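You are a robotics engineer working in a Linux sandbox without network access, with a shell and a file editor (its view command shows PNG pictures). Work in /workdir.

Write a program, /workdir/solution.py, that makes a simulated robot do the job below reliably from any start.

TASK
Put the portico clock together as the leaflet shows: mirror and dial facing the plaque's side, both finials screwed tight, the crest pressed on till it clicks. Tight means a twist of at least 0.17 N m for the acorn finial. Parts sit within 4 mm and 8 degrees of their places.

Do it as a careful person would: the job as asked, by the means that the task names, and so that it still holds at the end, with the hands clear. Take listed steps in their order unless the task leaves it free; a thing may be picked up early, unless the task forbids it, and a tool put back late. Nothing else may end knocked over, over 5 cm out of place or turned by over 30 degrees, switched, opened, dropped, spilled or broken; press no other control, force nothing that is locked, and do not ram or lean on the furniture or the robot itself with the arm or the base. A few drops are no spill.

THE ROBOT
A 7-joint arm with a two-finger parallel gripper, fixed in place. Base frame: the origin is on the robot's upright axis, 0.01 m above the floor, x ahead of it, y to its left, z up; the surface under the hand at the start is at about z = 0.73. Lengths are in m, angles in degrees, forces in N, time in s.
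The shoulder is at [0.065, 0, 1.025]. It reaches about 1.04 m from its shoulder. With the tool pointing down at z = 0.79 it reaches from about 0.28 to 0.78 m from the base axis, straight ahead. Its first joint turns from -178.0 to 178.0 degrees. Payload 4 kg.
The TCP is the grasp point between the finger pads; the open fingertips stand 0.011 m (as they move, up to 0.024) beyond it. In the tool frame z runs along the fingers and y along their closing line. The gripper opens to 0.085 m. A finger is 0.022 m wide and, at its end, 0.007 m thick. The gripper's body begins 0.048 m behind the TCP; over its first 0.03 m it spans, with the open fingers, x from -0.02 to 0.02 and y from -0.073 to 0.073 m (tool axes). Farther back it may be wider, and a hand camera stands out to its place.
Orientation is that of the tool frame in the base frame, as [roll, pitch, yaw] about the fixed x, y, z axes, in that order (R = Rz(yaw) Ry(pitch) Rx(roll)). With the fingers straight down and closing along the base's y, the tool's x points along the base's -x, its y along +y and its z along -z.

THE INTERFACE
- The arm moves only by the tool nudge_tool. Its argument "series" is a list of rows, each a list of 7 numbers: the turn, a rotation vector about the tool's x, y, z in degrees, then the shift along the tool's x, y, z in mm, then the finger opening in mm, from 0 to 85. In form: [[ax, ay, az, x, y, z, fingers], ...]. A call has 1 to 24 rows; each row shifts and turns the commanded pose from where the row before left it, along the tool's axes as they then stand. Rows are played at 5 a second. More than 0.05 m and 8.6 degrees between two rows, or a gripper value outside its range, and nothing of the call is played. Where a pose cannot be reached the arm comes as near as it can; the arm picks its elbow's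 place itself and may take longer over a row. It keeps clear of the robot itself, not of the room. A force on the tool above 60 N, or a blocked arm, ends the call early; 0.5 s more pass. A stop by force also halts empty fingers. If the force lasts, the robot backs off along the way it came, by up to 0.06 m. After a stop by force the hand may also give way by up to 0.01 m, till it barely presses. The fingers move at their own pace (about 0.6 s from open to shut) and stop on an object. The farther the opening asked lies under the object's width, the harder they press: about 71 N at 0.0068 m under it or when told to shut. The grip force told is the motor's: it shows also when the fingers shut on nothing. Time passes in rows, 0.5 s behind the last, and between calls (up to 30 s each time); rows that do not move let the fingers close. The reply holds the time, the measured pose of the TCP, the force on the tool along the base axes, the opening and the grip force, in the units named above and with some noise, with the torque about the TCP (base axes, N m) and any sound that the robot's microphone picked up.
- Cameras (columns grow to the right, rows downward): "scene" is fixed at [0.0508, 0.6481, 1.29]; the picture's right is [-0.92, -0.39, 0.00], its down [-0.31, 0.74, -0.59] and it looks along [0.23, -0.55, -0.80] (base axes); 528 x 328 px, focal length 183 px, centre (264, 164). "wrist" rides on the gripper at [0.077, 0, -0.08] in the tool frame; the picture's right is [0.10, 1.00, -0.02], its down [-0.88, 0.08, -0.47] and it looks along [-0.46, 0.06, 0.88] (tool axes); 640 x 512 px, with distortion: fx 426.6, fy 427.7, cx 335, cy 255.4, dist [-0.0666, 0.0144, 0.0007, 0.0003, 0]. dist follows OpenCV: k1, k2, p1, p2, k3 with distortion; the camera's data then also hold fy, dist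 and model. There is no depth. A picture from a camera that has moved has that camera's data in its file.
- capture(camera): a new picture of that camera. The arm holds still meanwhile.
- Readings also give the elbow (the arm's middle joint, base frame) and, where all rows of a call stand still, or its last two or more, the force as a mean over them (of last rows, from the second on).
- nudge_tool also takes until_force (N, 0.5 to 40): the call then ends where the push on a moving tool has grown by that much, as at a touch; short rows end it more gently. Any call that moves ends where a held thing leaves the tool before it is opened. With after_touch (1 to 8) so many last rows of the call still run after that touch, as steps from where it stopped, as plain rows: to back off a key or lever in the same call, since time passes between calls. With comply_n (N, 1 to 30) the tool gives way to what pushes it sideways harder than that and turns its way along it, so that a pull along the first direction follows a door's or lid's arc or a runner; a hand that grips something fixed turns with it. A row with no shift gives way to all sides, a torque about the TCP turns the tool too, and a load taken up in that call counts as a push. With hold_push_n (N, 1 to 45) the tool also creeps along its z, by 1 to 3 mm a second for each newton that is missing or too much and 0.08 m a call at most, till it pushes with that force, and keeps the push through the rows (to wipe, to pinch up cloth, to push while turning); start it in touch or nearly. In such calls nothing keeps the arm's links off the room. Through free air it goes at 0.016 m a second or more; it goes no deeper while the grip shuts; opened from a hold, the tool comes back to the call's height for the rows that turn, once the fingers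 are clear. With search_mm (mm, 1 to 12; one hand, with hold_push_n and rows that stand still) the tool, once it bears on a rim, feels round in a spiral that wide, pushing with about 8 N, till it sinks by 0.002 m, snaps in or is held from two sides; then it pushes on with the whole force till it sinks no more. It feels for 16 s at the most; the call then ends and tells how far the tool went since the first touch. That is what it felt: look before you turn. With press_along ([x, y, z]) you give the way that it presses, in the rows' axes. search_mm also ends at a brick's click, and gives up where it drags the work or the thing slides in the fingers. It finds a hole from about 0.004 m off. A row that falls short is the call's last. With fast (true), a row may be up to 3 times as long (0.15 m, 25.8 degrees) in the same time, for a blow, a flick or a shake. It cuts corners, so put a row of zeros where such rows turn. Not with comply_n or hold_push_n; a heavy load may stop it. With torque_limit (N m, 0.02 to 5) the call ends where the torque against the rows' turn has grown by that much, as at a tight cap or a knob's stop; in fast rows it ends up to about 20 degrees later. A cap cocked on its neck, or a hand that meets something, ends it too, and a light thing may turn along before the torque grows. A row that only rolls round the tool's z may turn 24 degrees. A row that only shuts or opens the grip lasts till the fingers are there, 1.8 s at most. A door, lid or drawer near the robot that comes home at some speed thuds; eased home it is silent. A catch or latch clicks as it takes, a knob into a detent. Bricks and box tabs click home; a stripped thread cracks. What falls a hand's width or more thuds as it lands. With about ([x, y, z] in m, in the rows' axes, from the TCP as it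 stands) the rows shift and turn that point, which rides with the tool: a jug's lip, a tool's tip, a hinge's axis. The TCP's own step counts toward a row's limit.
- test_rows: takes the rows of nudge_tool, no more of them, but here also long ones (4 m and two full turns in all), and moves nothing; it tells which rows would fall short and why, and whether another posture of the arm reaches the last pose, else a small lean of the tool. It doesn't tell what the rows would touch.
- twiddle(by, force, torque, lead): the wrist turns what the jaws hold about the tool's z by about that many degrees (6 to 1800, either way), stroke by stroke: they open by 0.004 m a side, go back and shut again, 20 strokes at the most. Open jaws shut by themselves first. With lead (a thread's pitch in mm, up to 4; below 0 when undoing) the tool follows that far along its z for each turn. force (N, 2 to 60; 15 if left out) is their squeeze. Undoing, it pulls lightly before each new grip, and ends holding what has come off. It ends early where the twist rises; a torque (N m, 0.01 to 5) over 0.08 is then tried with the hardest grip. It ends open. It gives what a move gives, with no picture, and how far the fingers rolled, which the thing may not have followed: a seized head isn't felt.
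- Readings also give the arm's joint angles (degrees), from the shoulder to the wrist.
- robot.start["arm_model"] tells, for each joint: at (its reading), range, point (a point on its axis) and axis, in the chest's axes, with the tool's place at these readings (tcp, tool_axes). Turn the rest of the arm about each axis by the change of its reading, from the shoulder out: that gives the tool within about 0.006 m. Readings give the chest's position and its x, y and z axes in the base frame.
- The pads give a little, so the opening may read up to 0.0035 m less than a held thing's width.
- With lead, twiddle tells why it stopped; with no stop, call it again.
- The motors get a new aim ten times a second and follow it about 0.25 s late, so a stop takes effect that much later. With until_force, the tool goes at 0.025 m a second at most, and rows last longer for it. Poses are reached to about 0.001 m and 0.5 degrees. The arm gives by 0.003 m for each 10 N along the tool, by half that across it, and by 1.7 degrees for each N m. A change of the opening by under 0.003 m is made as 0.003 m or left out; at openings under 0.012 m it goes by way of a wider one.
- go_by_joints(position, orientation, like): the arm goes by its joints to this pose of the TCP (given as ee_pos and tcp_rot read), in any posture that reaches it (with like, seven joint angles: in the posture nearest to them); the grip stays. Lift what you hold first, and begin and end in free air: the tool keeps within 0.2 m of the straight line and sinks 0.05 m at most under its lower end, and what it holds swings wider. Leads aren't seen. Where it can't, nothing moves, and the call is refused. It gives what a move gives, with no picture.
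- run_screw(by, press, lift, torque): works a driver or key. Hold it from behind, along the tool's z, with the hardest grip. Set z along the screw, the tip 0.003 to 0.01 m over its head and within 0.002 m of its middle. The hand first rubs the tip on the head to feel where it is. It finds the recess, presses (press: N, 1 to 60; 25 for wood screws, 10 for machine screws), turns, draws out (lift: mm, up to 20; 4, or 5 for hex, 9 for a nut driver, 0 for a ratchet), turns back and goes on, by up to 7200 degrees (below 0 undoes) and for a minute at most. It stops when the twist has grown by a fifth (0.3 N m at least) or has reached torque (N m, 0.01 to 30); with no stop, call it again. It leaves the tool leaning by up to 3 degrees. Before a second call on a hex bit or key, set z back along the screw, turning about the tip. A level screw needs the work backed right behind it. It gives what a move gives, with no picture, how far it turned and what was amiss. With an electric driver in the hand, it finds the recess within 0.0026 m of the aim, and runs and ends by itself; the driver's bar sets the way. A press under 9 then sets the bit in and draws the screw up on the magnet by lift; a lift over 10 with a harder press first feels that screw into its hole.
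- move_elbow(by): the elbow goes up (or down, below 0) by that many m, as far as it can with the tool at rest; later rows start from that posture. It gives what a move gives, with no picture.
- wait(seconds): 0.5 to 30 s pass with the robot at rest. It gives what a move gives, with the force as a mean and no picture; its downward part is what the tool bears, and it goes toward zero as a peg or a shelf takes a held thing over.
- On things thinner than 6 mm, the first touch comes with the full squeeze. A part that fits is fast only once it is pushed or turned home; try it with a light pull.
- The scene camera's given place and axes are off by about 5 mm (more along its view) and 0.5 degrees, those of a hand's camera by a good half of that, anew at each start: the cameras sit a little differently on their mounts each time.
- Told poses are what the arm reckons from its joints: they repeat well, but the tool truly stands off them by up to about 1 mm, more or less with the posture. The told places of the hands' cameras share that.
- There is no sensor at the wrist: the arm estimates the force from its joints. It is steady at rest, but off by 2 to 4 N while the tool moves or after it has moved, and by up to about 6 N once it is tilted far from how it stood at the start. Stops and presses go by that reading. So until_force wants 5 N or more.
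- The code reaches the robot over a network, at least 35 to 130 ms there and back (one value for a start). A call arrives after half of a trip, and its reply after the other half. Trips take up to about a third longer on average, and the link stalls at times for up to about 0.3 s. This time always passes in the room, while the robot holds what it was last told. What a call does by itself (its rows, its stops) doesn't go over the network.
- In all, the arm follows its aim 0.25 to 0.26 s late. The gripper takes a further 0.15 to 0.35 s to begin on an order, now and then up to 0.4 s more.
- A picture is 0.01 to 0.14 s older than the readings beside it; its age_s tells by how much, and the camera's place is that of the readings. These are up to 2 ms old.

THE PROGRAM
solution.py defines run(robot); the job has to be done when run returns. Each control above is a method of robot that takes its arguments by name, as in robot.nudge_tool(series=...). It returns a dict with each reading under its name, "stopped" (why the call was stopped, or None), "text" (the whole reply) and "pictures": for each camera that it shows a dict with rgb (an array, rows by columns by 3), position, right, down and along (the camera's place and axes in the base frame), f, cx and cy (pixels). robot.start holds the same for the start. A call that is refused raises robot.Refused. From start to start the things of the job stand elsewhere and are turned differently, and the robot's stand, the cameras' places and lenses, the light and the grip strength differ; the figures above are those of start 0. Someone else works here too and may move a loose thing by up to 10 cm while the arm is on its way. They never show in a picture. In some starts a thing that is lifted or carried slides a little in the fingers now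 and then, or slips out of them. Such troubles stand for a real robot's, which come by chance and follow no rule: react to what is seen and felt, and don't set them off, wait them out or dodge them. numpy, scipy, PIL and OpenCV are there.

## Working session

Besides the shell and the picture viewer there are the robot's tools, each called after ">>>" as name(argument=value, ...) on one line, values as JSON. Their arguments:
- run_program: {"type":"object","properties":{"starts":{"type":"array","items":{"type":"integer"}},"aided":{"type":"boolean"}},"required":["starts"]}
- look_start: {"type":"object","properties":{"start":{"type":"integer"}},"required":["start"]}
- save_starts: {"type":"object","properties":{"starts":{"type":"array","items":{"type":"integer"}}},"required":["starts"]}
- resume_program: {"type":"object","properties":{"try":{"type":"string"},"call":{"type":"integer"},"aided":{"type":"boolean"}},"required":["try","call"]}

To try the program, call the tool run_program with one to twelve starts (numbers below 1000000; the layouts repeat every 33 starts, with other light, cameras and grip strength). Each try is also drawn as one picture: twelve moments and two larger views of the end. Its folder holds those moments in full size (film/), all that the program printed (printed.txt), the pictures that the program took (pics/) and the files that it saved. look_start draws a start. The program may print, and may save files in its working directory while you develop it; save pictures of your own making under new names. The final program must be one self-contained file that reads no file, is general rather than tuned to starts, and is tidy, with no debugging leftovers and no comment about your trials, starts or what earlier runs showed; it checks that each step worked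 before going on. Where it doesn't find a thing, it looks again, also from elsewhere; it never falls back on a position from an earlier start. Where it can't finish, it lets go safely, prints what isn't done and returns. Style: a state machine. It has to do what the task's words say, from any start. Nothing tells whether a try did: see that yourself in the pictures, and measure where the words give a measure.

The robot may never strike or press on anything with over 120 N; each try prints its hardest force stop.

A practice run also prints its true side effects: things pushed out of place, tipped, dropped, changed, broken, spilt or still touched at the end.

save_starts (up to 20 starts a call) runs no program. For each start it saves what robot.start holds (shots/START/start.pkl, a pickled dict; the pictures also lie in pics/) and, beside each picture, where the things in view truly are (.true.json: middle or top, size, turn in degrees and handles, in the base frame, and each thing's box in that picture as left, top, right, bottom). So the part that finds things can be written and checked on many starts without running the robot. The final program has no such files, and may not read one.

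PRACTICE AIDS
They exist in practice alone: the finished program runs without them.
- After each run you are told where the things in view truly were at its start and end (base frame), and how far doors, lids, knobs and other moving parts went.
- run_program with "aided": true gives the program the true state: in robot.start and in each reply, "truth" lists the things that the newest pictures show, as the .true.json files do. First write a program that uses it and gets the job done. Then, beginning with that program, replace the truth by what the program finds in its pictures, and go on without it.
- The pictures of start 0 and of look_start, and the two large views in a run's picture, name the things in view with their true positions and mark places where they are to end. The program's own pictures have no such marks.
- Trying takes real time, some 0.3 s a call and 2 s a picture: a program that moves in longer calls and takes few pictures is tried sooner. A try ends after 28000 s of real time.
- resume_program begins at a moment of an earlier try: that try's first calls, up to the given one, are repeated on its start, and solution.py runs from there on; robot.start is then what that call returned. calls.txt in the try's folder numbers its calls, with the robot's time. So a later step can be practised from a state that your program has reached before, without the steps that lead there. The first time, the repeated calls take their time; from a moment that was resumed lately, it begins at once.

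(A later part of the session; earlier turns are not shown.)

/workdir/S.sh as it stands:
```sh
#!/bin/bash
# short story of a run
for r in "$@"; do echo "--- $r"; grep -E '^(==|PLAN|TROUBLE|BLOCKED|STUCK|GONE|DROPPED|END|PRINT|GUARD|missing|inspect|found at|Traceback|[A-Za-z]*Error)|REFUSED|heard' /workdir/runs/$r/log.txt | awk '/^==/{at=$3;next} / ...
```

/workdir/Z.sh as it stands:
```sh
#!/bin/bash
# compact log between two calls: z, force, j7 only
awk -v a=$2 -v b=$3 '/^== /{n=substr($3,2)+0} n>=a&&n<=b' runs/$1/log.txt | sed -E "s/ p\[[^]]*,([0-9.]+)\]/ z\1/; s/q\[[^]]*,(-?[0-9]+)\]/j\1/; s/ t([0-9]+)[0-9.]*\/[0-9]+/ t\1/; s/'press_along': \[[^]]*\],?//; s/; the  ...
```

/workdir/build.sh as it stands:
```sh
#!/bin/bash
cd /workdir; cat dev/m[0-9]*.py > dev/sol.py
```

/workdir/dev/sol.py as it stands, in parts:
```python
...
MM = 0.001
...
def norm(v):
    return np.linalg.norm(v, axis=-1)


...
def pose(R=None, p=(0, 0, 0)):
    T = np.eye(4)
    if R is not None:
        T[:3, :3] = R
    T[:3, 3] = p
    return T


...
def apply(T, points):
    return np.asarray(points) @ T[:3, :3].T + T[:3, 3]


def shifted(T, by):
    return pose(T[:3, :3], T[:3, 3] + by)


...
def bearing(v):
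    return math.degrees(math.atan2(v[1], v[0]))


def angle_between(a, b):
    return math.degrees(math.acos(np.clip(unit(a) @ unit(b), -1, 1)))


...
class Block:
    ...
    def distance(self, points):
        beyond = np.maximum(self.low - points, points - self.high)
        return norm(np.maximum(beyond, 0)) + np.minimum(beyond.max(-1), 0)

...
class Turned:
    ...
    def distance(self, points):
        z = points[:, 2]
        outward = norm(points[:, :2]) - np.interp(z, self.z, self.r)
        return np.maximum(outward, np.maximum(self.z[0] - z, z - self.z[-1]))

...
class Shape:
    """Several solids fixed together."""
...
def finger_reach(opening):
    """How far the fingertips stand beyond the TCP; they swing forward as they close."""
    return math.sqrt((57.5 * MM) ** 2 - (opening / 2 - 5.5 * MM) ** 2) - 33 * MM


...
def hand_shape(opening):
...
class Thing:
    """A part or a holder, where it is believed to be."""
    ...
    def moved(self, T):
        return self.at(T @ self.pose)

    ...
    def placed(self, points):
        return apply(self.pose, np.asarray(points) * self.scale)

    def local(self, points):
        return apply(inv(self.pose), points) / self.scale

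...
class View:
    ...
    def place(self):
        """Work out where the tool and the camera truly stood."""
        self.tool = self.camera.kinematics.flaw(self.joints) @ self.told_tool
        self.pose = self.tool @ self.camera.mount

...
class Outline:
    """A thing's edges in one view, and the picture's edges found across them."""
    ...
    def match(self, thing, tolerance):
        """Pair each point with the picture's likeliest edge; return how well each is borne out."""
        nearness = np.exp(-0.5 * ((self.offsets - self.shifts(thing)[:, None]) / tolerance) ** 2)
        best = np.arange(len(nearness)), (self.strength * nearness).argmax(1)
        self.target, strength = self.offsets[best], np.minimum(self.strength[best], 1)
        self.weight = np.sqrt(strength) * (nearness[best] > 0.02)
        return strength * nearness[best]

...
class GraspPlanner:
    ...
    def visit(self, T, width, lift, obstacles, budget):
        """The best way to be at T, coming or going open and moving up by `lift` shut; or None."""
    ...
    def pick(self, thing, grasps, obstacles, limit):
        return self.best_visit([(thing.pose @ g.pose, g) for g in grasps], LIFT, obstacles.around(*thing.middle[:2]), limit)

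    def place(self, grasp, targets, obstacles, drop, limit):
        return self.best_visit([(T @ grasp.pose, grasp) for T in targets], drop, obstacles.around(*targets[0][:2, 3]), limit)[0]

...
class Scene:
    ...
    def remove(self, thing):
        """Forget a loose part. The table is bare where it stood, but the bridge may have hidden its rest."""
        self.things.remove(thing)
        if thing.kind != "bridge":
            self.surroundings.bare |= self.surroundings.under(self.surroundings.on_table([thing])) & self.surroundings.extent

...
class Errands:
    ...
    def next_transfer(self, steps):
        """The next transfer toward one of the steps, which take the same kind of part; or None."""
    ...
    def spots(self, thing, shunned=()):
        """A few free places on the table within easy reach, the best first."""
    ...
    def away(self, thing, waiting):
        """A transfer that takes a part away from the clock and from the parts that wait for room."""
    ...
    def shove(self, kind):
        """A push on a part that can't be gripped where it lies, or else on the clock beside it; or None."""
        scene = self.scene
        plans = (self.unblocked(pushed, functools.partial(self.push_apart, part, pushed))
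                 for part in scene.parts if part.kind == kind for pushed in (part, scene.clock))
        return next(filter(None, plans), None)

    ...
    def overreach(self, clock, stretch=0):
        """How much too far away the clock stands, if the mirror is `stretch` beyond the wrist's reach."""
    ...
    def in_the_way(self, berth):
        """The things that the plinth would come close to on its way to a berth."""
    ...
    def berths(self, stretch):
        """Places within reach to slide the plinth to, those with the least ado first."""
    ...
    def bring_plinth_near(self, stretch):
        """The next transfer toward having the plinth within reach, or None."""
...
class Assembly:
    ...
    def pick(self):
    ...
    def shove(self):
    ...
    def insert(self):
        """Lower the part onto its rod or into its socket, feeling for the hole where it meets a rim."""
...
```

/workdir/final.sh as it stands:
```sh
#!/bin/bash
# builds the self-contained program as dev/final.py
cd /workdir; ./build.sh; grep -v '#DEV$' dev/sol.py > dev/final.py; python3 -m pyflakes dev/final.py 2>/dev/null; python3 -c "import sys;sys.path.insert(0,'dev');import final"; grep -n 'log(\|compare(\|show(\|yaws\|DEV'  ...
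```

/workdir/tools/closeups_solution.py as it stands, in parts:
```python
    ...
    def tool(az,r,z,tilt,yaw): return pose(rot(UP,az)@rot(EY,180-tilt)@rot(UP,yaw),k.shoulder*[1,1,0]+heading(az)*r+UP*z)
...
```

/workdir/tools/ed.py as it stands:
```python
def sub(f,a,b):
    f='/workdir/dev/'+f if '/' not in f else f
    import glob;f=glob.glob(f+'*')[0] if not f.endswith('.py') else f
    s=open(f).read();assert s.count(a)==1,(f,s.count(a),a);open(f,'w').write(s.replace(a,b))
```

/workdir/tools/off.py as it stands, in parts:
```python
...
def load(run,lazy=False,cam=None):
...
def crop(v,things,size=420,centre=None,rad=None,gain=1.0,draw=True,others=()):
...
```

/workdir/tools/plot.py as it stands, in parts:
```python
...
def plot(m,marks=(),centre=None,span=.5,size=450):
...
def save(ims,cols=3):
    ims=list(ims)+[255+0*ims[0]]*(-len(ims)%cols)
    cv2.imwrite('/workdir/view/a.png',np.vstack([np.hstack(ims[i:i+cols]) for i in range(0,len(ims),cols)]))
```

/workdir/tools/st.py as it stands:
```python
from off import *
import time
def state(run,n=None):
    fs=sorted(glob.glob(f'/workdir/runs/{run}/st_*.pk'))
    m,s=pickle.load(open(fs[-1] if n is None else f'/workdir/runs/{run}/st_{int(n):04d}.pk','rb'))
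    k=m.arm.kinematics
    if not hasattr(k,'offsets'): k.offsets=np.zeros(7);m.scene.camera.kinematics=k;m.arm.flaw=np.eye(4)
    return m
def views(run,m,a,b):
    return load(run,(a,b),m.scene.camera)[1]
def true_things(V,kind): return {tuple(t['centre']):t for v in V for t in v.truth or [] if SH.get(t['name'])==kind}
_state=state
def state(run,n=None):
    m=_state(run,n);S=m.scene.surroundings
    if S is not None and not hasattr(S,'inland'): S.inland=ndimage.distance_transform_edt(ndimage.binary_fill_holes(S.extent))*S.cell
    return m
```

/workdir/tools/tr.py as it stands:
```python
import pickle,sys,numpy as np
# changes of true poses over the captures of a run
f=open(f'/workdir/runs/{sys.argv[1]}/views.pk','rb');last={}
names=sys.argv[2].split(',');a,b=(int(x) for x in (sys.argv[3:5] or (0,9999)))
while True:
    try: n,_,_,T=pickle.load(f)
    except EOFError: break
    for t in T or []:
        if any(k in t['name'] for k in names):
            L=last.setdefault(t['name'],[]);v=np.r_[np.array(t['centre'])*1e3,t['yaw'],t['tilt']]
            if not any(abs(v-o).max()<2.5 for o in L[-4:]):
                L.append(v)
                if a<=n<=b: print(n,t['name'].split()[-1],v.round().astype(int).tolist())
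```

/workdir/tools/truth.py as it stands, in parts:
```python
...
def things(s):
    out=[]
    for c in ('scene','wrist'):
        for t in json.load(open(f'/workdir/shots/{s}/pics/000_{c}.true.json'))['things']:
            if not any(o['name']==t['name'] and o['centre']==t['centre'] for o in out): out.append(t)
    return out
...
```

```bash
cd /workdir/tools; cat > mir5.py <<'E'
from st import *
data=[]
for d in sorted(glob.glob('/workdir/runs/03[1235]_*')+glob.glob('/workdir/runs/026_*')):
    r=os.path.basename(d);L=open(d+'/log.txt').read().split('\n');at=None;first=False
    for i,l in enumerate(L):
        if l.startswith('== CARRY'): at=int(l.split()[2][1:])
        if mm:=re.match(r'  #(\d+) capture',l): cap=int(mm[1])
        if l.startswith('grip '): first=True;gcap=cap
        if l.startswith('slip ') and first and 'truth mirror' in L[i+1]:
            first=False
            try: m=state(r,at)
            except Exception as e: print(r,e);continue
            if not m.scene.load.edge_on or not m.step: continue
            V=views(r,m,gcap,cap);v0,v=V[0],V[-1]
            t0,t1=[[t for t in w.truth if t['name']=='clock mirror'][0] for w in (v0,v)]
            data.append((r,m.scene.load,v0,v,t0,t1))
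pickle.dump(data,open('/tmp/mir5.pk','wb'));print(len(data),data[0][-1])
E
python3 mir5.py; cat > mir6.py <<'E'
from st import *
data=pickle.load(open('/tmp/mir5.pk','rb'))
def score(th,v):
    o=Outline(th,v,[],3)
    if not len(o.points): return 0
    s=o.match(th,1.0);cross=abs(o.points[:,1])<2.9*MM
    return s[cross].sum()/6
for r,L,v0,v,t0,t1 in data:
    b=L.seen.moved(v.tool);b0=L.seen.moved(v0.tool)
    d=(b.local(np.array(t1['centre']))-b0.local(np.array(t0['centre'])))*1e3
    pads=v.tool@pose(None,12*MM*UP)
    opts=[(score(b.moved(shifted(pads@pose(rot(EY,a))@inv(pads),-s*MM*UP)),v),a,s) for a in np.arange(-10,10.1,1) for s in np.arange(0,10.1,1)]
    opts.sort(key=lambda o:-o[0]+abs(o[1])*.01+o[2]*.01)
    print(r,'lean',round(angle_between(v.tool[:3,2],-UP)),'true',d.round(0),t1.get('tilt',t1.get('tilted')),'grip %.2f now %.2f'%(score(b0,v0),score(b,v)),[(round(float(o[0]),2),int(o[1]),int(o[2])) for o in opts[:3]])
E
python3 mir6.py
```

```text
43 {'name': 'clock mirror', 'centre': [0.372, 0.488, 0.859], 'size': [0.077, 0.006, 0.104], 'yaw': -118.0, 'tilt': 0, 'foot_top_z': [0.807, 0.911]}
026_start153 lean 0 true [-1. -2. -0.] 0 grip 0.35 now 0.59 [(0.92, 4, 4), (0.65, -1, 5), (0.68, 4, 5)]
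026_start154 lean 0 true [-0. -0. -6.] 0 grip 0.19 now 0.02 [(1.24, 0, 6), (1.25, 2, 5), (1.13, 5, 3)]
026_start156 lean 0 true [ 0.  1. -1.] 0 grip 0.72 now 0.73 [(0.73, 0, 0), (0.76, 4, 5), (0.71, 4, 4)]
026_start157 lean 5 true [-1.  1.  1.] 0 grip 1.13 now 1.35 [(1.35, 0, 0), (0.67, 2, 2), (0.7, 5, 2)]
026_start158 lean 0 true [-2. -0.  0.] 0 grip 0.03 now 0.04 [(1.29, 1, 1), (0.93, 2, 0), (0.9, -1, 2)]
026_start161 lean 0 true [-2.  1. -4.] 0 grip 1.25 now 0.33 [(1.34, 0, 4), (1.15, 3, 2), (1.09, 4, 2)]
031_start165 lean 0 true [-0.  0.  0.] 0 grip 1.10 now 0.89 [(0.94, 1, 1), (0.89, 0, 0), (0.83, -1, 0)]
031_start166 lean 5 true [ 0. -1.  0.] 0 grip 0.59 now 0.62 [(0.67, -1, 4), (0.62, 0, 0), (0.66, 4, 2)]
031_start167 lean 0 true [-0.  0.  1.] 0 grip 0.64 now 0.60 [(1.31, 2, 1), (1.13, 3, 2), (0.97, 1, 0)]
031_start168 lean 0 true [ 1.  1. -4.] 0 grip 0.77 now 0.11 [(1.09, 4, 2), (1.06, 2, 3), (1.04, 2, 2)]
031_start169 lean 0 true [ 0.  0. -1.] 0 grip 0.51 now 0.46 [(0.96, 0, 1), (0.89, 2, 3), (0.72, 2, 1)]
031_start170 lean 10 true [-0.  1. -3.] 0 grip 1.50 now 0.42 [(0.98, 0, 2), (0.81, 0, 3), (0.79, 5, 7)]
031_start171 lean 10 true [-0. -1. -0.] 0 grip 0.13 now 0.57 [(0.98, 4, 2), (0.83, 4, 1), (0.77, 3, 1)]
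031_start172 lean 0 true [0. 0. 0.] 0 grip 0.81 now 0.90 [(0.99, 4, 4), (0.9, 0, 0), (0.94, 3, 3)]
031_start174 lean 10 true [ 1.  0. -1.] 0 grip 0.55 now 0.61 [(0.74, 3, 3), (0.63, 0, 1), (0.61, 0, 0)]
032_start165 lean 0 true [-1.  1. -0.] 0 grip 1.40 now 1.31 [(1.31, 0, 0), (1.11, 2, 2), (1.0, 3, 3)]
032_start175 lean 1 true [ 1. -0.  0.] 0 grip 0.64 now 0.98 [(0.98, 0, 0), (0.66, 2, 2), (0.67, 4, 1)]
032_start176 lean 0 true [-0.  0.  0.] 0 grip 1.08 now 1.37 [(1.37, 0, 0), (0.89, 0, 1), (0.91, 3, 4)]
032_start177 lean 0 true [ 1.  1. -1.] 0 grip 0.62 now 0.95 [(0.95, 0, 0), (0.63, 0, 1), (0.66, 1, 7)]
032_start178 lean 0 true [-1. -0.  0.] 0 grip 0.29 now 0.47 [(0.67, 2, 8), (0.64, 2, 7), (0.56, 1, 0)]
032_start179 lean 0 true [-0.  1. -1.] 0 grip 0.50 now 0.92 [(1.05, 1, 0), (0.92, 0, 0), (0.78, 0, 1)]
032_start181 lean 0 true [ 1. -1.  0.] 0 grip 0.22 now 0.07 [(0.92, 4, 2), (0.82, 3, 1), (0.81, 4, 3)]
032_start182 lean 0 true [-0.  0.  1.] 0 grip 0.09 now 0.82 [(0.82, 0, 0), (0.85, 5, 1), (0.81, 5, 0)]
032_start183 lean 0 true [-1.  0. -0.] 0 grip 0.79 now 0.80 [(0.8, 0, 0), (0.82, 4, 3), (0.67, 4, 2)]
033_start168 lean 1 true [-1.  1. -7.] 0 grip 1.06 now 0.16 [(0.92, 0, 3), (0.93, 3, 3), (0.91, 1, 4)]
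033_start176 lean 0 true [-0.  0. -0.] 0 grip 1.47 now 1.47 [(1.47, 0, 0), (1.11, 3, 4), (1.01, 0, 1)]
033_start184 lean 0 true [-1.  1.  0.] 0 grip 1.04 now 0.57 [(0.78, 5, 5), (0.71, 2, 2), (0.67, 0, 1)]
033_start184 lean 0 true [-1.  1. -1.] 0 grip 0.67 now 0.61 [(0.76, 5, 1), (0.67, 2, 0), (0.74, 2, 7)]
033_start184 lean 0 true [-1.  0. -0.] 0 grip 0.73 now 0.82 [(0.82, 0, 0), (0.84, 1, 9), (0.8, 3, 8)]
033_start185 lean 0 true [-1.  1. -0.] 0 grip 0.80 now 1.19 [(1.19, 0, 0), (0.92, 4, 5), (0.82, 0, 1)]
033_start187 lean 0 true [-0. -0.  1.] 0 grip 0.04 now 0.47 [(0.66, 4, 0), (0.66, 2, 6), (0.66, 5, 5)]
033_start188 lean 30 true [-1. -1.  0.] 0 grip 0.29 now 0.16 [(0.85, 10, 1), (0.82, 6, 5), (0.64, 9, 0)]
033_start189 lean 1 true [-0. -1. -0.] 0 grip 0.73 now 1.06 [(1.06, 0, 0), (0.82, 3, 3), (0.78, 2, 1)]
033_start190 lean 5 true [1. 0. 0.] 0 grip 0.07 now 1.04 [(1.04, 0, 0), (0.9, 2, 2), (0.71, 2, 1)]
033_start191 lean 0 true [2. 1. 1.] 0 grip 1.35 now 1.11 [(1.11, 0, 0), (1.04, 3, 4), (0.89, 0, 1)]
035_start186 lean 1 true [-1.  1. -1.] 1 grip 1.02 now 1.23 [(1.23, 0, 0), (0.94, 0, 1), (0.8, 2, 3)]
035_start192 lean 30 true [ 4.  1. -2.] 5 grip 0.63 now 0.13 [(0.77, -8, 2), (0.76, -9, 2), (0.71, -10, 2)]
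035_start192 lean 30 true [-0. -0. -6.] 0 grip 0.44 now 0.53 [(0.74, -3, 3), (0.7, 0, 5), (0.69, -7, 0)]
035_start194 lean 1 true [-0. -0. -0.] 1 grip 1.54 now 1.65 [(1.65, 0, 0), (1.25, 6, 7), (1.0, 0, 1)]
035_start195 lean 0 true [-0.  0.  1.] 0 grip 0.50 now 0.93 [(0.93, 0, 0), (0.7, 0, 2), (0.65, 0, 1)]
035_start196 lean 0 true [1. 0. 0.] 0 grip 0.07 now 0.02 [(0.99, 5, 3), (0.79, 2, 0), (0.78, 5, 2)]
035_start199 lean 5 true [-1. -1. -1.] 0 grip 0.73 now 0.55 [(0.67, 5, 0), (0.66, 7, 1), (0.65, 4, 5)]
035_start200 lean 0 true [ 1. -1.  0.] 0 grip 0.66 now 0.83 [(1.05, -1, 3), (0.91, 4, 1), (0.83, 0, 0)]
```

```bash
cd /workdir; ./S.sh $(ls runs | grep -E '^0(2[0156]|3[1235])') | grep -A1 -E "mirror( R@[0-9]+)*( B| F| S[0-9])" | grep -oE "mirror( R@[0-9]+)*( B| F| S[0-9.]+)+( I[0-9.]+| base|$)|TROUBLE INSERT the mirror.*" | head -40; ./Z.sh 035_start186 92 150 170 | grep -E "^(standoff|   truth m|PLAN|TROUBLE|grip|seated|BLOCKED|entered|== (SET|INS|PICK))"; cd tools;  python3 tr.py 035_start186 "clock mirror" 0 150| cut -c1-150 | head
```

```text
mirror R@95 B F
TROUBLE INSERT the mirror didnt find its rod or socket
mirror B F S15.7 S15.7
TROUBLE INSERT the mirror didnt come to its seat
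mirror B F
TROUBLE INSERT the mirror didnt find its rod or socket
mirror B F S3.8 S3.4 I0.82
mirror S3.8 S3.8 I0.79
mirror F base
mirror B F base
mirror S4.8 S4.8 S4.9 S4.9 I0.81
mirror S5.6 S5.4 S4.5 S4.5 I0.76
mirror S3.2 S3.1 S2.9 S2.9 base
mirror B F I0.7
mirror B F base
mirror B F base
mirror S5.5 S5.3 S4.6 S4.2 I0.65
mirror B F S14.0 S13.8 S14.0 S13.7
TROUBLE INSERT the mirror didnt come to its seat
mirror S5.9 S5.9 S5.8 S5.8 I0.79
mirror B F I0.73
PLAN mirror ('mirror', True, 0, 6, [0.4, 0.0, 0.0, 0.3, 0.0])
   truth mirror [-0.7, -0.2, -1.5] tilt 0.0 0 yaw 156.5 156.0 
PLAN mirror ('mirror', True, 0, 6, [0.4, 0.0, 0.0, 0.3, 0.0])
== PICK @102
standoff [ 2.8 -0.7 -1.2] 0.77
TROUBLE PICK the mirror isn't where it was seen
PLAN mirror ('mirror', True, 0, 6, [0.4, 0.0, 0.0, 0.3, 0.0])
   truth mirror [-0.4, -0.5, -1.5] tilt 0.0 0 yaw 156.3 156.0 
PLAN mirror ('mirror', True, 0, 6, [0.4, 0.0, 0.0, 0.3, 0.0])
== PICK @116
standoff [ 2.7 -1.8 -1.3] 0.78
TROUBLE PICK the mirror isn't where it was seen
PLAN mirror ('mirror', True, 0, 6, [0.4, 0.0, 0.0, 0.3, 0.0])
   truth mirror [0.1, -0.1, -2.2] tilt 0.0 0 yaw 156.3 156.0 
PLAN mirror ('mirror', True, 0, 6, [0.4, 0.0, 0.0, 0.3, 0.0])
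== PICK @130
standoff [ 2.8 -1.4 -1.3] 0.72
TROUBLE PICK the mirror isn't where it was seen
PLAN mirror ('mirror', True, 0, 6, [0.4, 0.0, 0.0, 0.3, 0.0])
   truth mirror [-0.6, -0.5, -1.5] tilt 0.0 0 yaw 156.5 156.0 
PLAN mirror ('mirror', True, 0, 6, [0.4, 0.0, 0.0, 0.3, 0.0])
== PICK @143
standoff [ 0.4  0.1 -0.1] 0.74
grip 5.7 5.7 51.9 [-0.5,0.7,-0.7,-0.0,0.1,0.1] 0.87
   truth mirror [0.3, -0.5, -2.1] tilt 0.3 0 yaw 156.1 156.0 
   truth mirror [0.1, -0.4, -1.5] tilt 0.5 1 yaw -122.6 -123.0 
3 mirror [176, 679, 817, 156, 0]
```

```bash
cd /workdir; ./Z.sh 035_start194 486 590 150 | grep -E "^(standoff|   truth c|PLAN|TROUBLE|grip|seated|BLOCKED|entered|== (SET|INS|PICK))|stopped"; cd tools;  python3 tr.py 035_start194 "pine cone crest" 0 590| cut -c1-150 | head
```

```text
PLAN crest ('crest', False, 91, 21, [3.8, 1.0, 1.0, 3.2, 0.0])
   truth crest [1.0, 0.5, 0.4] tilt 91.0 91 yaw -120.0 56.0 
PLAN crest ('crest', False, 91, 21, [3.8, 1.0, 1.0, 3.3, 0.0])
== PICK @495
standoff [-0.8 -0.2 -0.4] 0.74
  #501 nudge4 {uf: 8} t1407 z0.7701 F[-2.4,-0.6,-1.4] M0.11 w29.6/0 j149 stopped in row 4: the force on the tool changed by as much as was asked; the 
  #502 nudge4 {uf: 8} t1409 z0.7701 F[-1.9,0.9,-0.2] M0.11 w29.6/0 j149 stopped in row 4: the force on the tool changed by as much as was asked; the c
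TROUBLE PICK the fingers met something on their way to the crest
PLAN crest ('crest', False, 91, 21, [3.7, 1.0, 1.0, 3.2, 0.0])
   truth crest [0.7, -0.2, 0.4] tilt 91.0 91 yaw -120.3 56.0 
PLAN crest ('crest', False, 91, 21, [3.7, 1.0, 1.0, 3.2, 0.0])
== PICK @513
standoff [ 0.3  0.3 -0. ] 0.79
  #518 nudge5 {uf: 8} t1441 z0.7701 F[-1.6,-0.6,-1.3] M0.07 w29.6/0 j-30 stopped in row 5: the force on the tool changed by as much as was asked; the 
  #519 nudge4 {uf: 8} t1443 z0.7701 F[-1.0,-0.6,-0.4] M0.09 w29.6/0 j-30 stopped in row 4: the force on the tool changed by as much as was asked; the 
TROUBLE PICK the fingers met something on their way to the crest
PLAN crest ('crest', False, 91, 21, [5.2, 1.0, 1.0, 4.7, 0.0])
   truth crest [0.9, 0.6, 0.4] tilt 91.0 91 yaw -121.2 56.0 
PLAN crest ('crest', False, 91, 21, [5.3, 1.0, 1.0, 4.7, 0.0])
== PICK @531
standoff [-0.9  0.1 -0.5] 0.73
  #539 nudge4 {uf: 8} t1492 z0.7702 F[-0.3,-0.5,0.5] M0.15 w29.6/0 j148 stopped in row 4: the force on the tool changed by as much as was asked; the c
  #540 nudge4 {uf: 8} t1493 z0.7702 F[-0.6,-0.7,0.0] M0.07 w29.6/0 j148 stopped in row 4: the force on the tool changed by as much as was asked; the c
TROUBLE PICK the fingers met something on their way to the crest
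PLAN crest ('crest', False, 91, 21, [5.3, 1.0, 1.0, 4.7, 0.0])
   truth crest [0.4, 0.2, 0.4] tilt 91.0 91 yaw -121.0 56.0 
PLAN crest ('crest', False, 91, 21, [5.2, 1.0, 1.0, 4.7, 0.0])
== PICK @554
standoff [ 0.4 -0.1 -0.2] 0.76
  #559 nudge5 {uf: 8} t1534 z0.77 F[-3.5,0.4,0.3] M-0.17 w29.6/0 j-33 stopped in row 5: the force on the tool changed by as much as was asked; the com
  #560 nudge4 {uf: 8} t1535 z0.7701 F[-1.6,-0.4,-1.1] M-0.18 w29.6/0 j-33 stopped in row 4: the force on the tool changed by as much as was asked; the
TROUBLE PICK the fingers met something on their way to the crest
PLAN crest ('crest', False, 91, 21, [6.1, 19.0, 19.0, 4.9, 0.1])
   truth crest [1.0, 0.6, 0.4] tilt 91.0 91 yaw -121.6 56.0 
PLAN crest ('crest', False, 91, 21, [5.5, 19.0, 19.0, 4.4, 0.0])
== PICK @572
standoff [ 0.1 -0.3 -0.3] 0.75
grip 21.3 20.7 89.3 [-0.1,-0.3,-0.2,0.0,0.3,-0.2] 0.76
   truth crest [0.7, -0.7, -0.3] tilt 91.1 91 yaw -121.4 55.0 
   truth crest [1.6, -0.2, 0.3] tilt 90.9 91 yaw -107.9 69.0 
== SET_DOWN @581
  #583 nudge12 {uf: 5} t1583 z0.7655 F[-3.5,-0.1,0.7] M0.14 w20.7/88 j0 stopped in row 10: the force on the tool changed by as much as was asked; the 
seated at -0.4
PLAN crest ('crest', True, 91, 21, [4.8, 46.0, 45.0, 0.9, 1.2])
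   truth crest [0.5, -0.3, 0.4] tilt 91.0 91 yaw -108.1 68.0 
3 crest [555, -13, 747, 56, 91]
581 crest [619, -179, 760, 69, 91]
587 crest [619, -180, 747, 68, 91]
```

```bash
cd /workdir/tools; cat > d.py <<'E'
from st import *
r='035_start194'
m=state(r,513);sc=m.scene;tr=m.transfer
V=views(r,m,504,517)
H=[t for t in sc.things if t.kind=='movement holder'][0]
hand=Thing('hand',tr.pick.pose,1.0,Shape(*hand_shape(tr.pick.opening).solids[:4]))
ims=[crop(v,[tr.thing,H,hand],430,rad=.06) for v in V[-3:]]
cv2.imwrite('/workdir/view/a.png',np.hstack(ims))
print(tr.pick.pose[:3,3]*1e3,tr.pick.opening,sc.table,H.scale,H.middle*1e3,bearing(H.pose[:3,0]),true_things(V,'movement holder'))
P=apply(inv(tr.pick.pose),H.cloud)
print([round(b.distance(P).min()*1e3,1) for b in hand_shape(tr.pick.opening).solids])
E
python3 d.py; cat > /tmp/ms2.py <<'E'
import re,glob,numpy as np
out=[]
for f in sorted(glob.glob('/workdir/runs/03[1235]_*/log.txt')+glob.glob('/workdir/runs/026_*/log.txt')):
    L=open(f).read().split('\n');last=None
    for i,l in enumerate(L):
        m=re.match(r'\s+truth (\w+) \[(.*?),(.*?),(.*?)\] tilt (\S+) \S+ yaw (\S+)',l)
        if m: last=m
        if l.startswith('standoff') and last and last[1]=='mirror' and float(last[5])<10:
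            s=np.array(re.search(r'\[(.*)\]',l)[1].split(),float);e=np.array([last[2],last[3],last[4]],float);a=np.radians(float(last[6]))
            u=np.array([np.cos(a),np.sin(a),0]);w=np.cross([0,0,1],u)
            out.append((e@u,(e+s)@u,e@w,(e+s)@w))
o=np.array(out);print(len(o),np.sqrt((o**2).mean(0)).round(2),abs(o).max(0).round(1))
E
python3 /tmp/ms2.py
```

```text
[550.76 -10.31 762.71] 0.029277120945723788 0.7367489397640449 0.9297088188089047 [614.3   28.83 750.23] -25.743615404761844 {(0.615, 0.029, 0.751): {'name': 'movement holder', 'centre': [0.615, 0.029, 0.751], 'size': [0.187, 0.075, 0.028], 'yaw': -26.0, 'tilt': 0, 'foot_top_z': [0.737, 0.765]}}
[np.float64(39.4), np.float64(2.8), np.float64(39.4), np.float64(2.1), np.float64(47.1), np.float64(26.2), np.float64(50.8), np.float64(22.5), np.float64(48.5), np.float64(66.9), np.float64(82.4), np.float64(75.2), np.float64(132.1)]
51 [0.77 0.95 0.66 0.58] [1.7 3.3 2.1 1.7]
```

View /workdir/view/a.png

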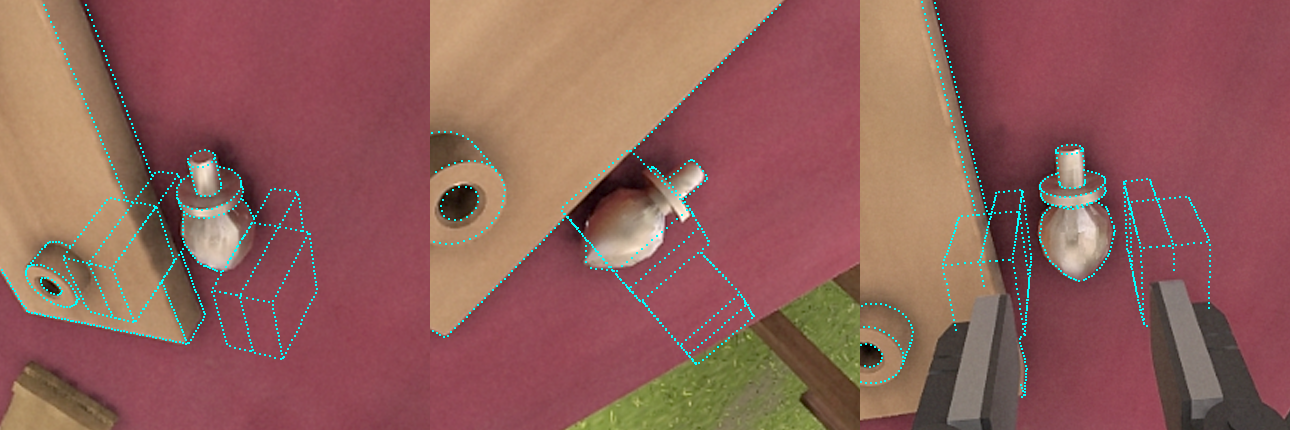

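```bash
cd /workdir/tools; grep -n "\[:4\]\|\[4:\]\|\[:8\]" ../dev/m*.py | cut -c1-140; cat > e1.py <<'E'
from ed import sub
sub('m20','''@functools.lru_cache(64)
def hand_shape(opening):
''','''TIP_BLOCKS, FINGER_BLOCKS = 6, 10  # how many of the hand's first solids they take


@functools.lru_cache(64)
def hand_shape(opening):
''')
sub('m20','''               for half, thick, span in ((11, 7.5, (tip - 39, tip)), (11, 16, (tip - 39, tip - 14)),
                                         (20, 16, (-60, tip - 39)), (19, 32, (-60, tip - 45)))
''','''               for half, thick, span in ((11, 7.5, (tip - 39, tip)), (11, 11.5, (tip - 39, tip - 4.5)),
                                         (11, 16, (tip - 39, tip - 12)), (20, 16, (-60, tip - 39)),
                                         (19, 32, (-60, tip - 45)))
''')
sub('m50','min(rooms[:4]), min(rooms[4:])','min(rooms[:TIP_BLOCKS]), min(rooms[TIP_BLOCKS:])')
sub('m50','min(lows[:4]), min(lows[4:])','min(lows[:TIP_BLOCKS]), min(lows[TIP_BLOCKS:])')
sub('m30','solids[:8]','solids[:FINGER_BLOCKS]')
sub('m52','''    pose: np.ndarray
    width: float

''','''    pose: np.ndarray
    width: float

    @property
    def edge_on(self):
        """Whether the part is so thin that the camera can't tell how it lies along the pads."""
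        return self.width < 10 * MM

''')
sub('m62','''        self.edge_on = grasp.width < 10 * MM  # the camera then can't tell a shift from a swing
''','''        self.edge_on = grasp.edge_on
''')
sub('m70','''        if support < 0.3 or norm(thing.middle - transfer.thing.middle) > 3 * MM:
''','''        shift, closing = thing.middle - transfer.thing.middle, visit.pose[:3, 1]
        if grasp.edge_on and norm(shift) < 5 * MM:
            thing = transfer.thing.moved(pose(None, shift @ closing * closing))
        if support < 0.3 or norm(thing.middle - transfer.thing.middle) > 3 * MM:
''')
# sliding the plinth
sub('m64','''LIMITS = (3.5, 12)
''','''LIMITS = (3.5, 12)
# How often the plinth may be slid, and in how many of the first slides turned: it can twist in the fingers.
MAX_SLIDES, TURNING_SLIDES = 6, 2
''')
sub('m64','''        self.berth = None

''','''        self.berth, self.slides = None, 0

''')
sub('m64','''            transfer = not scene.clock.seats and self.overreach(scene.clock, stretch) > 0 and self.bring_plinth_near(stretch)
''','''            loose = not scene.clock.seats and self.slides < MAX_SLIDES
            transfer = loose and self.overreach(scene.clock, stretch) > 0 and self.bring_plinth_near(stretch)
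''')
sub('m64','''        steps = np.arange(-0.16, 0.161, 0.01)
        for x, y, turn in itertools.product(steps, steps, range(-45, 46, 9)):
''','''        steps, turns = np.arange(-0.16, 0.161, 0.01), range(-45, 46, 9) if self.slides < TURNING_SLIDES else (0,)
        for x, y, turn in itertools.product(steps, steps, turns):
''')
sub('m70','''        scene.clock_lost = True
        try:
''','''        scene.clock_lost, self.errands.berth = True, None
        self.errands.slides += 1
        try:
''')
E
python3 e1.py; (cd ..; ./build.sh); cat >> st.py <<'E'
_state2=state
def state(run,n=None):
    m=_state2(run,n)
    if not hasattr(m.errands,'slides'): m.errands.slides=0
    return m
E
cat chain.py
```

```text
../dev/m30_camera.py:91:        self.fingers = Shape(*hand_shape(opening).solids[:8])
../dev/m50_route.py:37:        return min(rooms[:4]), min(rooms[4:])
../dev/m50_route.py:43:        return min(lows[:4]), min(lows[4:])
"""simulate the errand planner on surveyed scenes"""
from st import *
def sim(r,n=None):
    fs=sorted(glob.glob(f'/workdir/runs/{r}/st_*.pk'));m=state(r,n or fs[1][-7:-3])
    sc=m.scene;E=Errands(sc);todo=list(m.todo);o=[];T=time.time()
    for i in range(45):
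        if len(todo)<=int(os.environ.get('LEFT',0)): break
        t0=time.time()
        k=todo[0].kind;c=[t for t in sc.parts if t.kind==k];tr=E.next_transfer([s for s in todo if s.kind==k])
        if not tr:
            o.append(f'FAIL-{k}{"" if k=="plinth" or c else "(unseen)"}[{time.time()-t0:.0f}s]')
            if k=='plinth': break
            s=todo.pop(0);sc.clock=replace(sc.clock,shape=sc.clock.shape.joined(SHAPES[k],pose(None,np.array(s.seat)*MM)));c and sc.things.remove(c[0]);continue
        th=tr.thing;dt=time.time()-t0
        d=f'{angle_between(tr.pick.pose[:3,2],-UP):.0f}/{angle_between(tr.place.pose[:3,2],-UP):.0f}'+(f'c{tr.pick.cost:.0f}/{tr.place.cost:.0f}' if max(tr.pick.cost,tr.place.cost)>2.5 else '')+(f'[{dt:.0f}s]' if dt>5 else '')+(f'w{tr.grasp.width*1e3:.0f}' if len(HOLDS[th.kind])>1 else '')
        if th is sc.clock: o.append(f'SLIDE{gap(th.pose,tr.target)[0]*100:.0f}cm{gap(th.pose,tr.target)[1]:.0f}:{d}');sc.clock=th.at(tr.target);continue
        sc.things.remove(th)
        if tr.step:
            todo.remove(tr.step);S=inv(sc.clock.pose)@tr.target;sc.clock=sc.clock.with_part(k,S)
            if d!='0/0':o.append(k[:3]+d)
        else: sc.things.insert(0,th.at(tr.target));o.append(f'({th.kind[:3]}>{th.at(tr.target).tilt:.0f}:{d})')
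    print(r[-3:],*o,f'{time.time()-T:.0f}s',flush=True)
for r in sys.argv[1:]: sim(*r.split(':'))
```

```bash
cd /workdir/tools; sed -i "s/E=Errands(sc);todo/E=Errands(sc);E.slides=int(os.environ.get('SLIDES',0));todo/; s/sc.clock=th.at(tr.target);continue/sc.clock=th.at(tr.target);E.berth=None;continue/" chain.py
R=$(ls ../runs | grep -E '^03[1235]' | sort -t t -k3 -u); echo $R | wc -w
export OMP_NUM_THREADS=1 OPENBLAS_NUM_THREADS=1
(timeout 570 python3 chain.py $R > /tmp/c0.txt 2>&1 &) ; SLIDES=2 LEFT=9 timeout 570 python3 chain.py $R > /tmp/c2.txt 2>&1; cut -c1-230 /tmp/c2.txt
```

```text
36
165 (fin>102:2/2w24) SLIDE14cm0:5/5[9s] mir0/0w6 bas40/40[20s] (bas>0:0/0[25s]) bas40/40[17s] 72s
166 mir5/5w6 bas40/40[19s] bas40/40c0/3[22s] 41s
167 (bri>0:7/0w23) SLIDE11cm0:5/5[6s] mir0/0w6 bas40/40[11s] bas40/40[14s] 32s
168 urn5/5 mir0/0w6 bas40/40[20s] bas40/40[17s] 37s
169 urn20/60 mir0/0w6 bas40/40[14s] bas40/40[15s] 30s
170 SLIDE5cm0:5/5[8s] mir10/10w6 bas40/40[9s] bas40/40[20s] 37s
171 SLIDE7cm0:5/5[6s] mir10/10w6 bas40/40[18s] bas40/40[13s] 38s
172 urn5/5 mir0/0w6 bas40/40[34s] (bas>0:10/10[26s]) bas40/40[18s] 79s
173 (bri>0:1/0w23) SLIDE10cm0:5/5[7s] mir25/25w75 bas40/40[19s] bas40/40[15s] 42s
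174 mir10/10w6 bas40/40[17s] bas40/40c0/3[16s] 33s
175 mir0/0w6 bas40/40[50s] (bas>0:0/0[31s]) bas40/40[19s] 101s
```

```bash
cd /workdir/tools; cut -c1-330 /tmp/c0.txt; nproc; uptime; ps aux --sort=-%cpu | head -5 | cut -c1-150
```

```text
165 SLIDE5cm27:5/5[9s] mir0/0w6 bas40/40[19s] (bas>0:0/0[22s]) bas40/40[14s] bri6/0w25 (fin>102:8/8w24) (fin>12:37/53w24) fin12/0w24 (fin>12:37/53w24) fin12/0w24 dru0/0w37 (cre>83:32/32) cre43/40 77s
166 mir5/5w6 bas40/40[19s] bas40/40c0/3[21s] cap25/25 bri1/0w23 (fin>12:32/58w22) fin12/0w22 (fin>12:32/58w22) fin12/0w22 dru20/20w71 (cre>83:2/2) cre43/40 50s
167 (bri>0:7/0w23) SLIDE11cm0:5/5[6s] mir0/0w6 bas40/40[11s] bas40/40[14s] bri0/0w23 (fin>102:12/12w22) (fin>12:47/43w22) fin12/0w22 (fin>12:27/63w22) fin12/0w22 dru0/0w34 (cre>83:2/2) cre43/40 44s
168 urn5/5 mir0/0w6 bas40/40[20s] bas40/40[17s] bri0/0w23 (fin>12:32/58w22) fin12/0w22 (fin>12:32/58w22) fin12/0w22 dru0/0w33 cre43/40c3/1 48s
169 urn20/60 mir0/0w6 bas40/40[14s] bas40/40[16s] col5/5 cap15/15 bri16/0w26 (fin>12:47/43w25) fin12/0w25 (fin>12:37/53w25) fin12/0w25 dru0/0w38 cre38/45 39s
170 SLIDE4cm9:5/5[9s] mir10/10w6 bas40/40[9s] bas40/40[21s] bri0/0w24 (fin>102:12/12w23) (fin>12:32/58w23) fin12/0w23 (fin>102:2/2w23) (fin>12:47/43w23) fin12/0w23 dru0/0w35 cre48/35 55s
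171 SLIDE6cm9:5/5[6s] mir10/10w6 bas40/40[18s] bas40/40[15s] cap10/10 bri0/0w25 (fin>12:47/43w24) fin12/0w24 (fin>12:37/53w24) fin12/0w24 dru0/0w36 (cre>83:2/2) cre43/40 48s
172 urn5/5 mir0/0w6 bas40/40[35s] (bas>0:10/10[26s]) bas40/40[17s] col20/20 bri22/0w23 (fin>12:32/58w22) fin12/0w22 (fin>102:2/2w22) (fin>12:47/43w22) fin12/0w22 dru0/0w34 cre43/40 88s
173 (bri>0:1/0w23) SLIDE7cm18:5/5[8s] mir25/25w75 bas40/40[18s] bas40/40[15s] cap5/5 bri0/0w23 (fin>102:2/2w22) (fin>12:32/58w22) fin12/0w22 (fin>12:32/58w22) fin12/0w22 dru0/0w34 cre43/40 52s
174 mir10/10w6 bas40/40[17s] bas40/40c0/3[16s] bri7/15w34 (fin>12:47/43w24) fin12/0w24 (fin>12:37/53w24) fin12/0w24 dru10/10w37 (cre>91:24/24) cre46/45 41s
2
 15:08:53 up 1 day,  4:20,  0 users,  load average: 0.04, 0.62, 0.67
USER       PID %CPU %MEM    VSZ   RSS TTY      STAT START   TIME COMMAND
root     14431  0.4  0.0      0     0 ?        I    05:34   2:40 [kdamond.0]
root         1  0.3  0.3  67708 14856 ?        S<Ll Jan04   6:40 /process_api --firecracker-init --addr 0.0.0.0:2024 --max-ws-buffer-size 32768 --bloc
root     25348  0.0  0.0      0     0 ?        I    13:26   0:00 [kworker/1:2-virtio_vsock]
```

```bash
cd /workdir/tools; export OMP_NUM_THREADS=1 OPENBLAS_NUM_THREADS=1; (SLIDES=1 LEFT=9 timeout 300 python3 chain.py 035_start198:68 &) ; SLIDES=2 LEFT=9 timeout 300 python3 chain.py 035_start198:86; timeout 200 python3 chain.py 035_start194:495; sleep 5; cd ..; ./final.sh | tail -1; rm -rf runs/02[0-4]_*/pics runs/01*_*/pics; df -h . | tail -1
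```

```text
198 (col>0:0/0) mir0/0w6 bas40/40[18s] bas55/55c1/5[38s] 61s
194 FAIL-crest[1s] 1s
2781 dev/final.py
/dev/vda        252G   26G   56G  33% /
```

```bash
cd /workdir/tools; export OMP_NUM_THREADS=1 OPENBLAS_NUM_THREADS=1; cat plot.py; cat > d.py <<'E'
from st import *
m=state('035_start194',495);sc=m.scene
tr=m.errands.shove('crest');print(tr and (tr.thing.kind,(tr.place.pose-tr.pick.pose)[:3,3],tr.cost))
m=state('035_start198',86);sc=m.scene;E=m.errands;E.berth=None
for s in (1,2):
    E.slides=s;t=time.time()
    B=E.berths(0);print(E.overreach(sc.clock),len(B),time.time()-t)
    for b in B[:12:3]: print((b-sc.clock.pose)[:2,3],gap(b,sc.clock.pose)[1],[t.kind for t in E.in_the_way(b)])
    tr=E.next_transfer(m.todo[:1]);print(tr and (tr.thing.kind,bool(tr.step)),time.time()-t);E.berth=None
E
python3 d.py
```

```text
from st import *
def plot(m,marks=(),centre=None,span=.5,size=450):
    sc=m.scene;c=(centre if centre is not None else sc.clock.middle)[:2];im=np.full((size,size,3),255,np.uint8)
    def px(p): return np.int32(((np.atleast_2d(p)[:,:2]-c)/span*[1,-1]+.5)*size)
    def dots(p,col,r=1):
        for q in px(p): cv2.circle(im,tuple(map(int,q)),r,col,-1)
    S=sc.surroundings;dots(S.centres((S.floor(sc.everything)>0)[None]),(225,235,225),int(size/span*.006))
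    cl=S.clutter(sc.everything)
    for lo,col in((0,(200,170,255)),(.03,(120,80,255)),(.1,(0,0,160))): dots(cl[cl[:,2]>sc.table+lo],col,2)
    for t in sc.everything: dots(t.cloud,(60,120,160) if t.kind in HOLDERS else (90,90,90),0)
    for t,col in zip(marks,[(255,0,0),(0,160,0),(0,160,255)]): dots(t,col,0)
    for t in sc.things: cv2.putText(im,t.kind[:3],tuple(map(int,px(t.middle)[0]+[8,-8])),0,.4,(0,0,0))
    for r in(.4,.53,.7,.85): cv2.circle(im,tuple(map(int,px(sc.kinematics.shoulder)[0])),int(r/span*size),(200,200,120))
    return im
def save(ims,cols=3):
    ims=list(ims)+[255+0*ims[0]]*(-len(ims)%cols)
    cv2.imwrite('/workdir/view/a.png',np.vstack([np.hstack(ims[i:i+cols]) for i in range(0,len(ims),cols)]))
('crest', array([ 0.06, -0.08,  0.  ]), np.float64(3.6274147227125706))
0.06131717838019668 60 0.7045190334320068
[-0.01  0.  ] 27.0 []
[ 0.01 -0.01] 27.0 []
[ 0.   -0.02] 27.0 []
[-0.02  0.01] 27.0 []
('plinth', False) 10.413599967956543
0.06131717838019668 46 0.17526721954345703
[-0.01 -0.07] 0.0 ['column', 'crest']
[-0.03 -0.07] 0.0 ['column', 'crest']
[ 0.   -0.08] 0.0 ['column', 'crest']
[-0.02 -0.08] 0.0 ['column', 'crest']
('column', False) 0.4756944179534912
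```

```bash
cd /workdir/tools; export OMP_NUM_THREADS=1 OPENBLAS_NUM_THREADS=1; cat > d.py <<'E'
from plot import *
m=state('035_start198',86);sc=m.scene;E=m.errands;E.berth=None;E.slides=2
tr=E.next_transfer(m.todo[:1]);ims=[plot(m,[sc.clock.at(E.berth).cloud],span=.7)]
sc.things.remove(tr.thing);sc.things.insert(0,tr.thing.at(tr.target))
print([t.kind for t in E.in_the_way(E.berth)])
for b in E.in_the_way(E.berth): print(b.kind,b.middle,E.away(b,()),E.spots(b,(sc.clock,)))
ims.append(plot(m,[sc.clock.at(E.berth).cloud],span=.7))
m=state('035_start194',495);sc=m.scene;tr=m.errands.shove('crest')
ims.append(plot(m,[tr.thing.at(tr.target).cloud,apply(tr.pick.pose,Shape(*hand_shape(.008).solids[:2]).cloud)],tr.thing.middle))
save(ims)
E
python3 d.py | cut -c1-300
```

```text
['crest']
crest [0.4  0.36 0.74] None [(np.float64(0.030000000000000027), np.float64(0.4800000000000001), np.float64(0.7321600051643938)), (np.float64(0.53), np.float64(0.14), np.float64(0.7321600051643938)), (np.float64(0.030000000000000027), np.float64(0.6), np.float64(0.7321600051643938)), (np.float64(0.66
```

View /workdir/view/a.png

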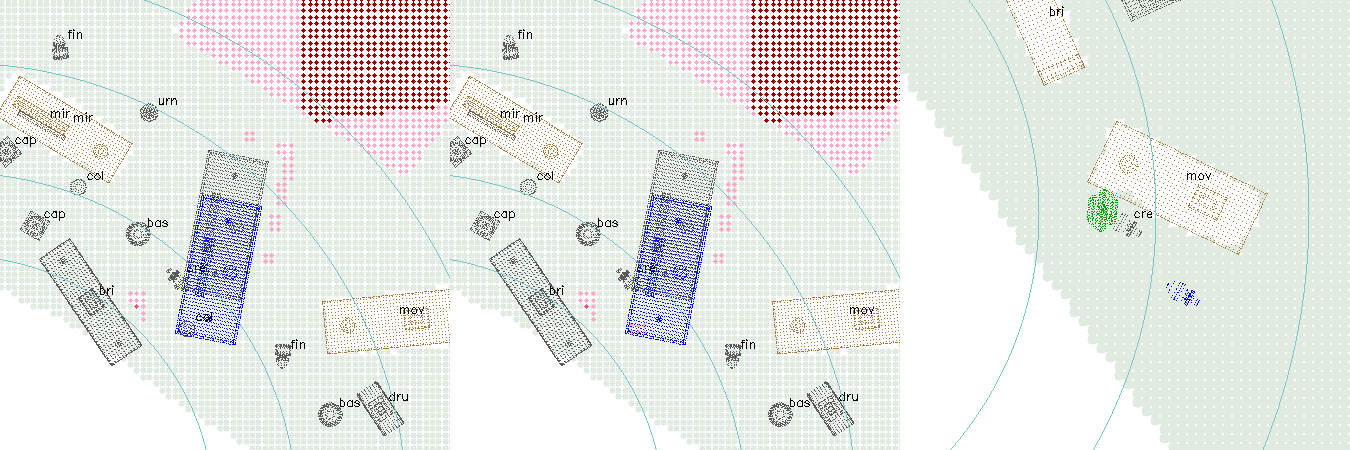

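```bash
cd /workdir/tools; export OMP_NUM_THREADS=1 OPENBLAS_NUM_THREADS=1; cat > d.py <<'E'
from st import *
for n,z in ((495,.7701),(513,.7701),(531,.7702),(554,.7701),(572,None)):
    m=state('035_start194',n);sc=m.scene;tr=m.transfer
    H=[t for t in sc.things if t.kind=='movement holder'][0]
    T=tr.pick.pose.copy()
    if z: T[2,3]=z
    for s in (1,-1):
        P=apply(inv(T),H.placed(np.c_[np.arange(-100,100.),np.full(200,40*s),np.full(200,15)]*MM))*1e3
        P=P[(abs(P[:,0])<11)&(abs(P[:,1])<50)]
        if len(P): print(n,round(tr.pick.opening*1e3,1),[(round(p[0]),round(abs(p[1])-tr.pick.opening*500,1),round(finger_reach(tr.pick.opening)*1e3-p[2],1)) for p in P[[0,len(P)//2,-1]].tolist()])
E
python3 d.py | cut -c1-300
```

```text
495 29.3 [(10, np.float64(9.6), 4.5), (0, np.float64(10.4), 4.4), (-10, np.float64(11.1), 4.2)]
513 29.3 [(-10, np.float64(10.3), 4.5), (1, np.float64(11.2), 4.3), (11, np.float64(12.0), 4.2)]
531 29.3 [(11, np.float64(9.3), 4.4), (-1, np.float64(10.4), 4.3), (-11, np.float64(11.3), 4.1)]
554 29.3 [(-10, np.float64(10.0), 4.5), (0, np.float64(10.9), 4.4), (10, np.float64(11.8), 4.2)]
572 29.3 [(-11, np.float64(9.0), 5.2), (0, np.float64(10.2), 8.8), (10, np.float64(11.3), 12.4)]
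```

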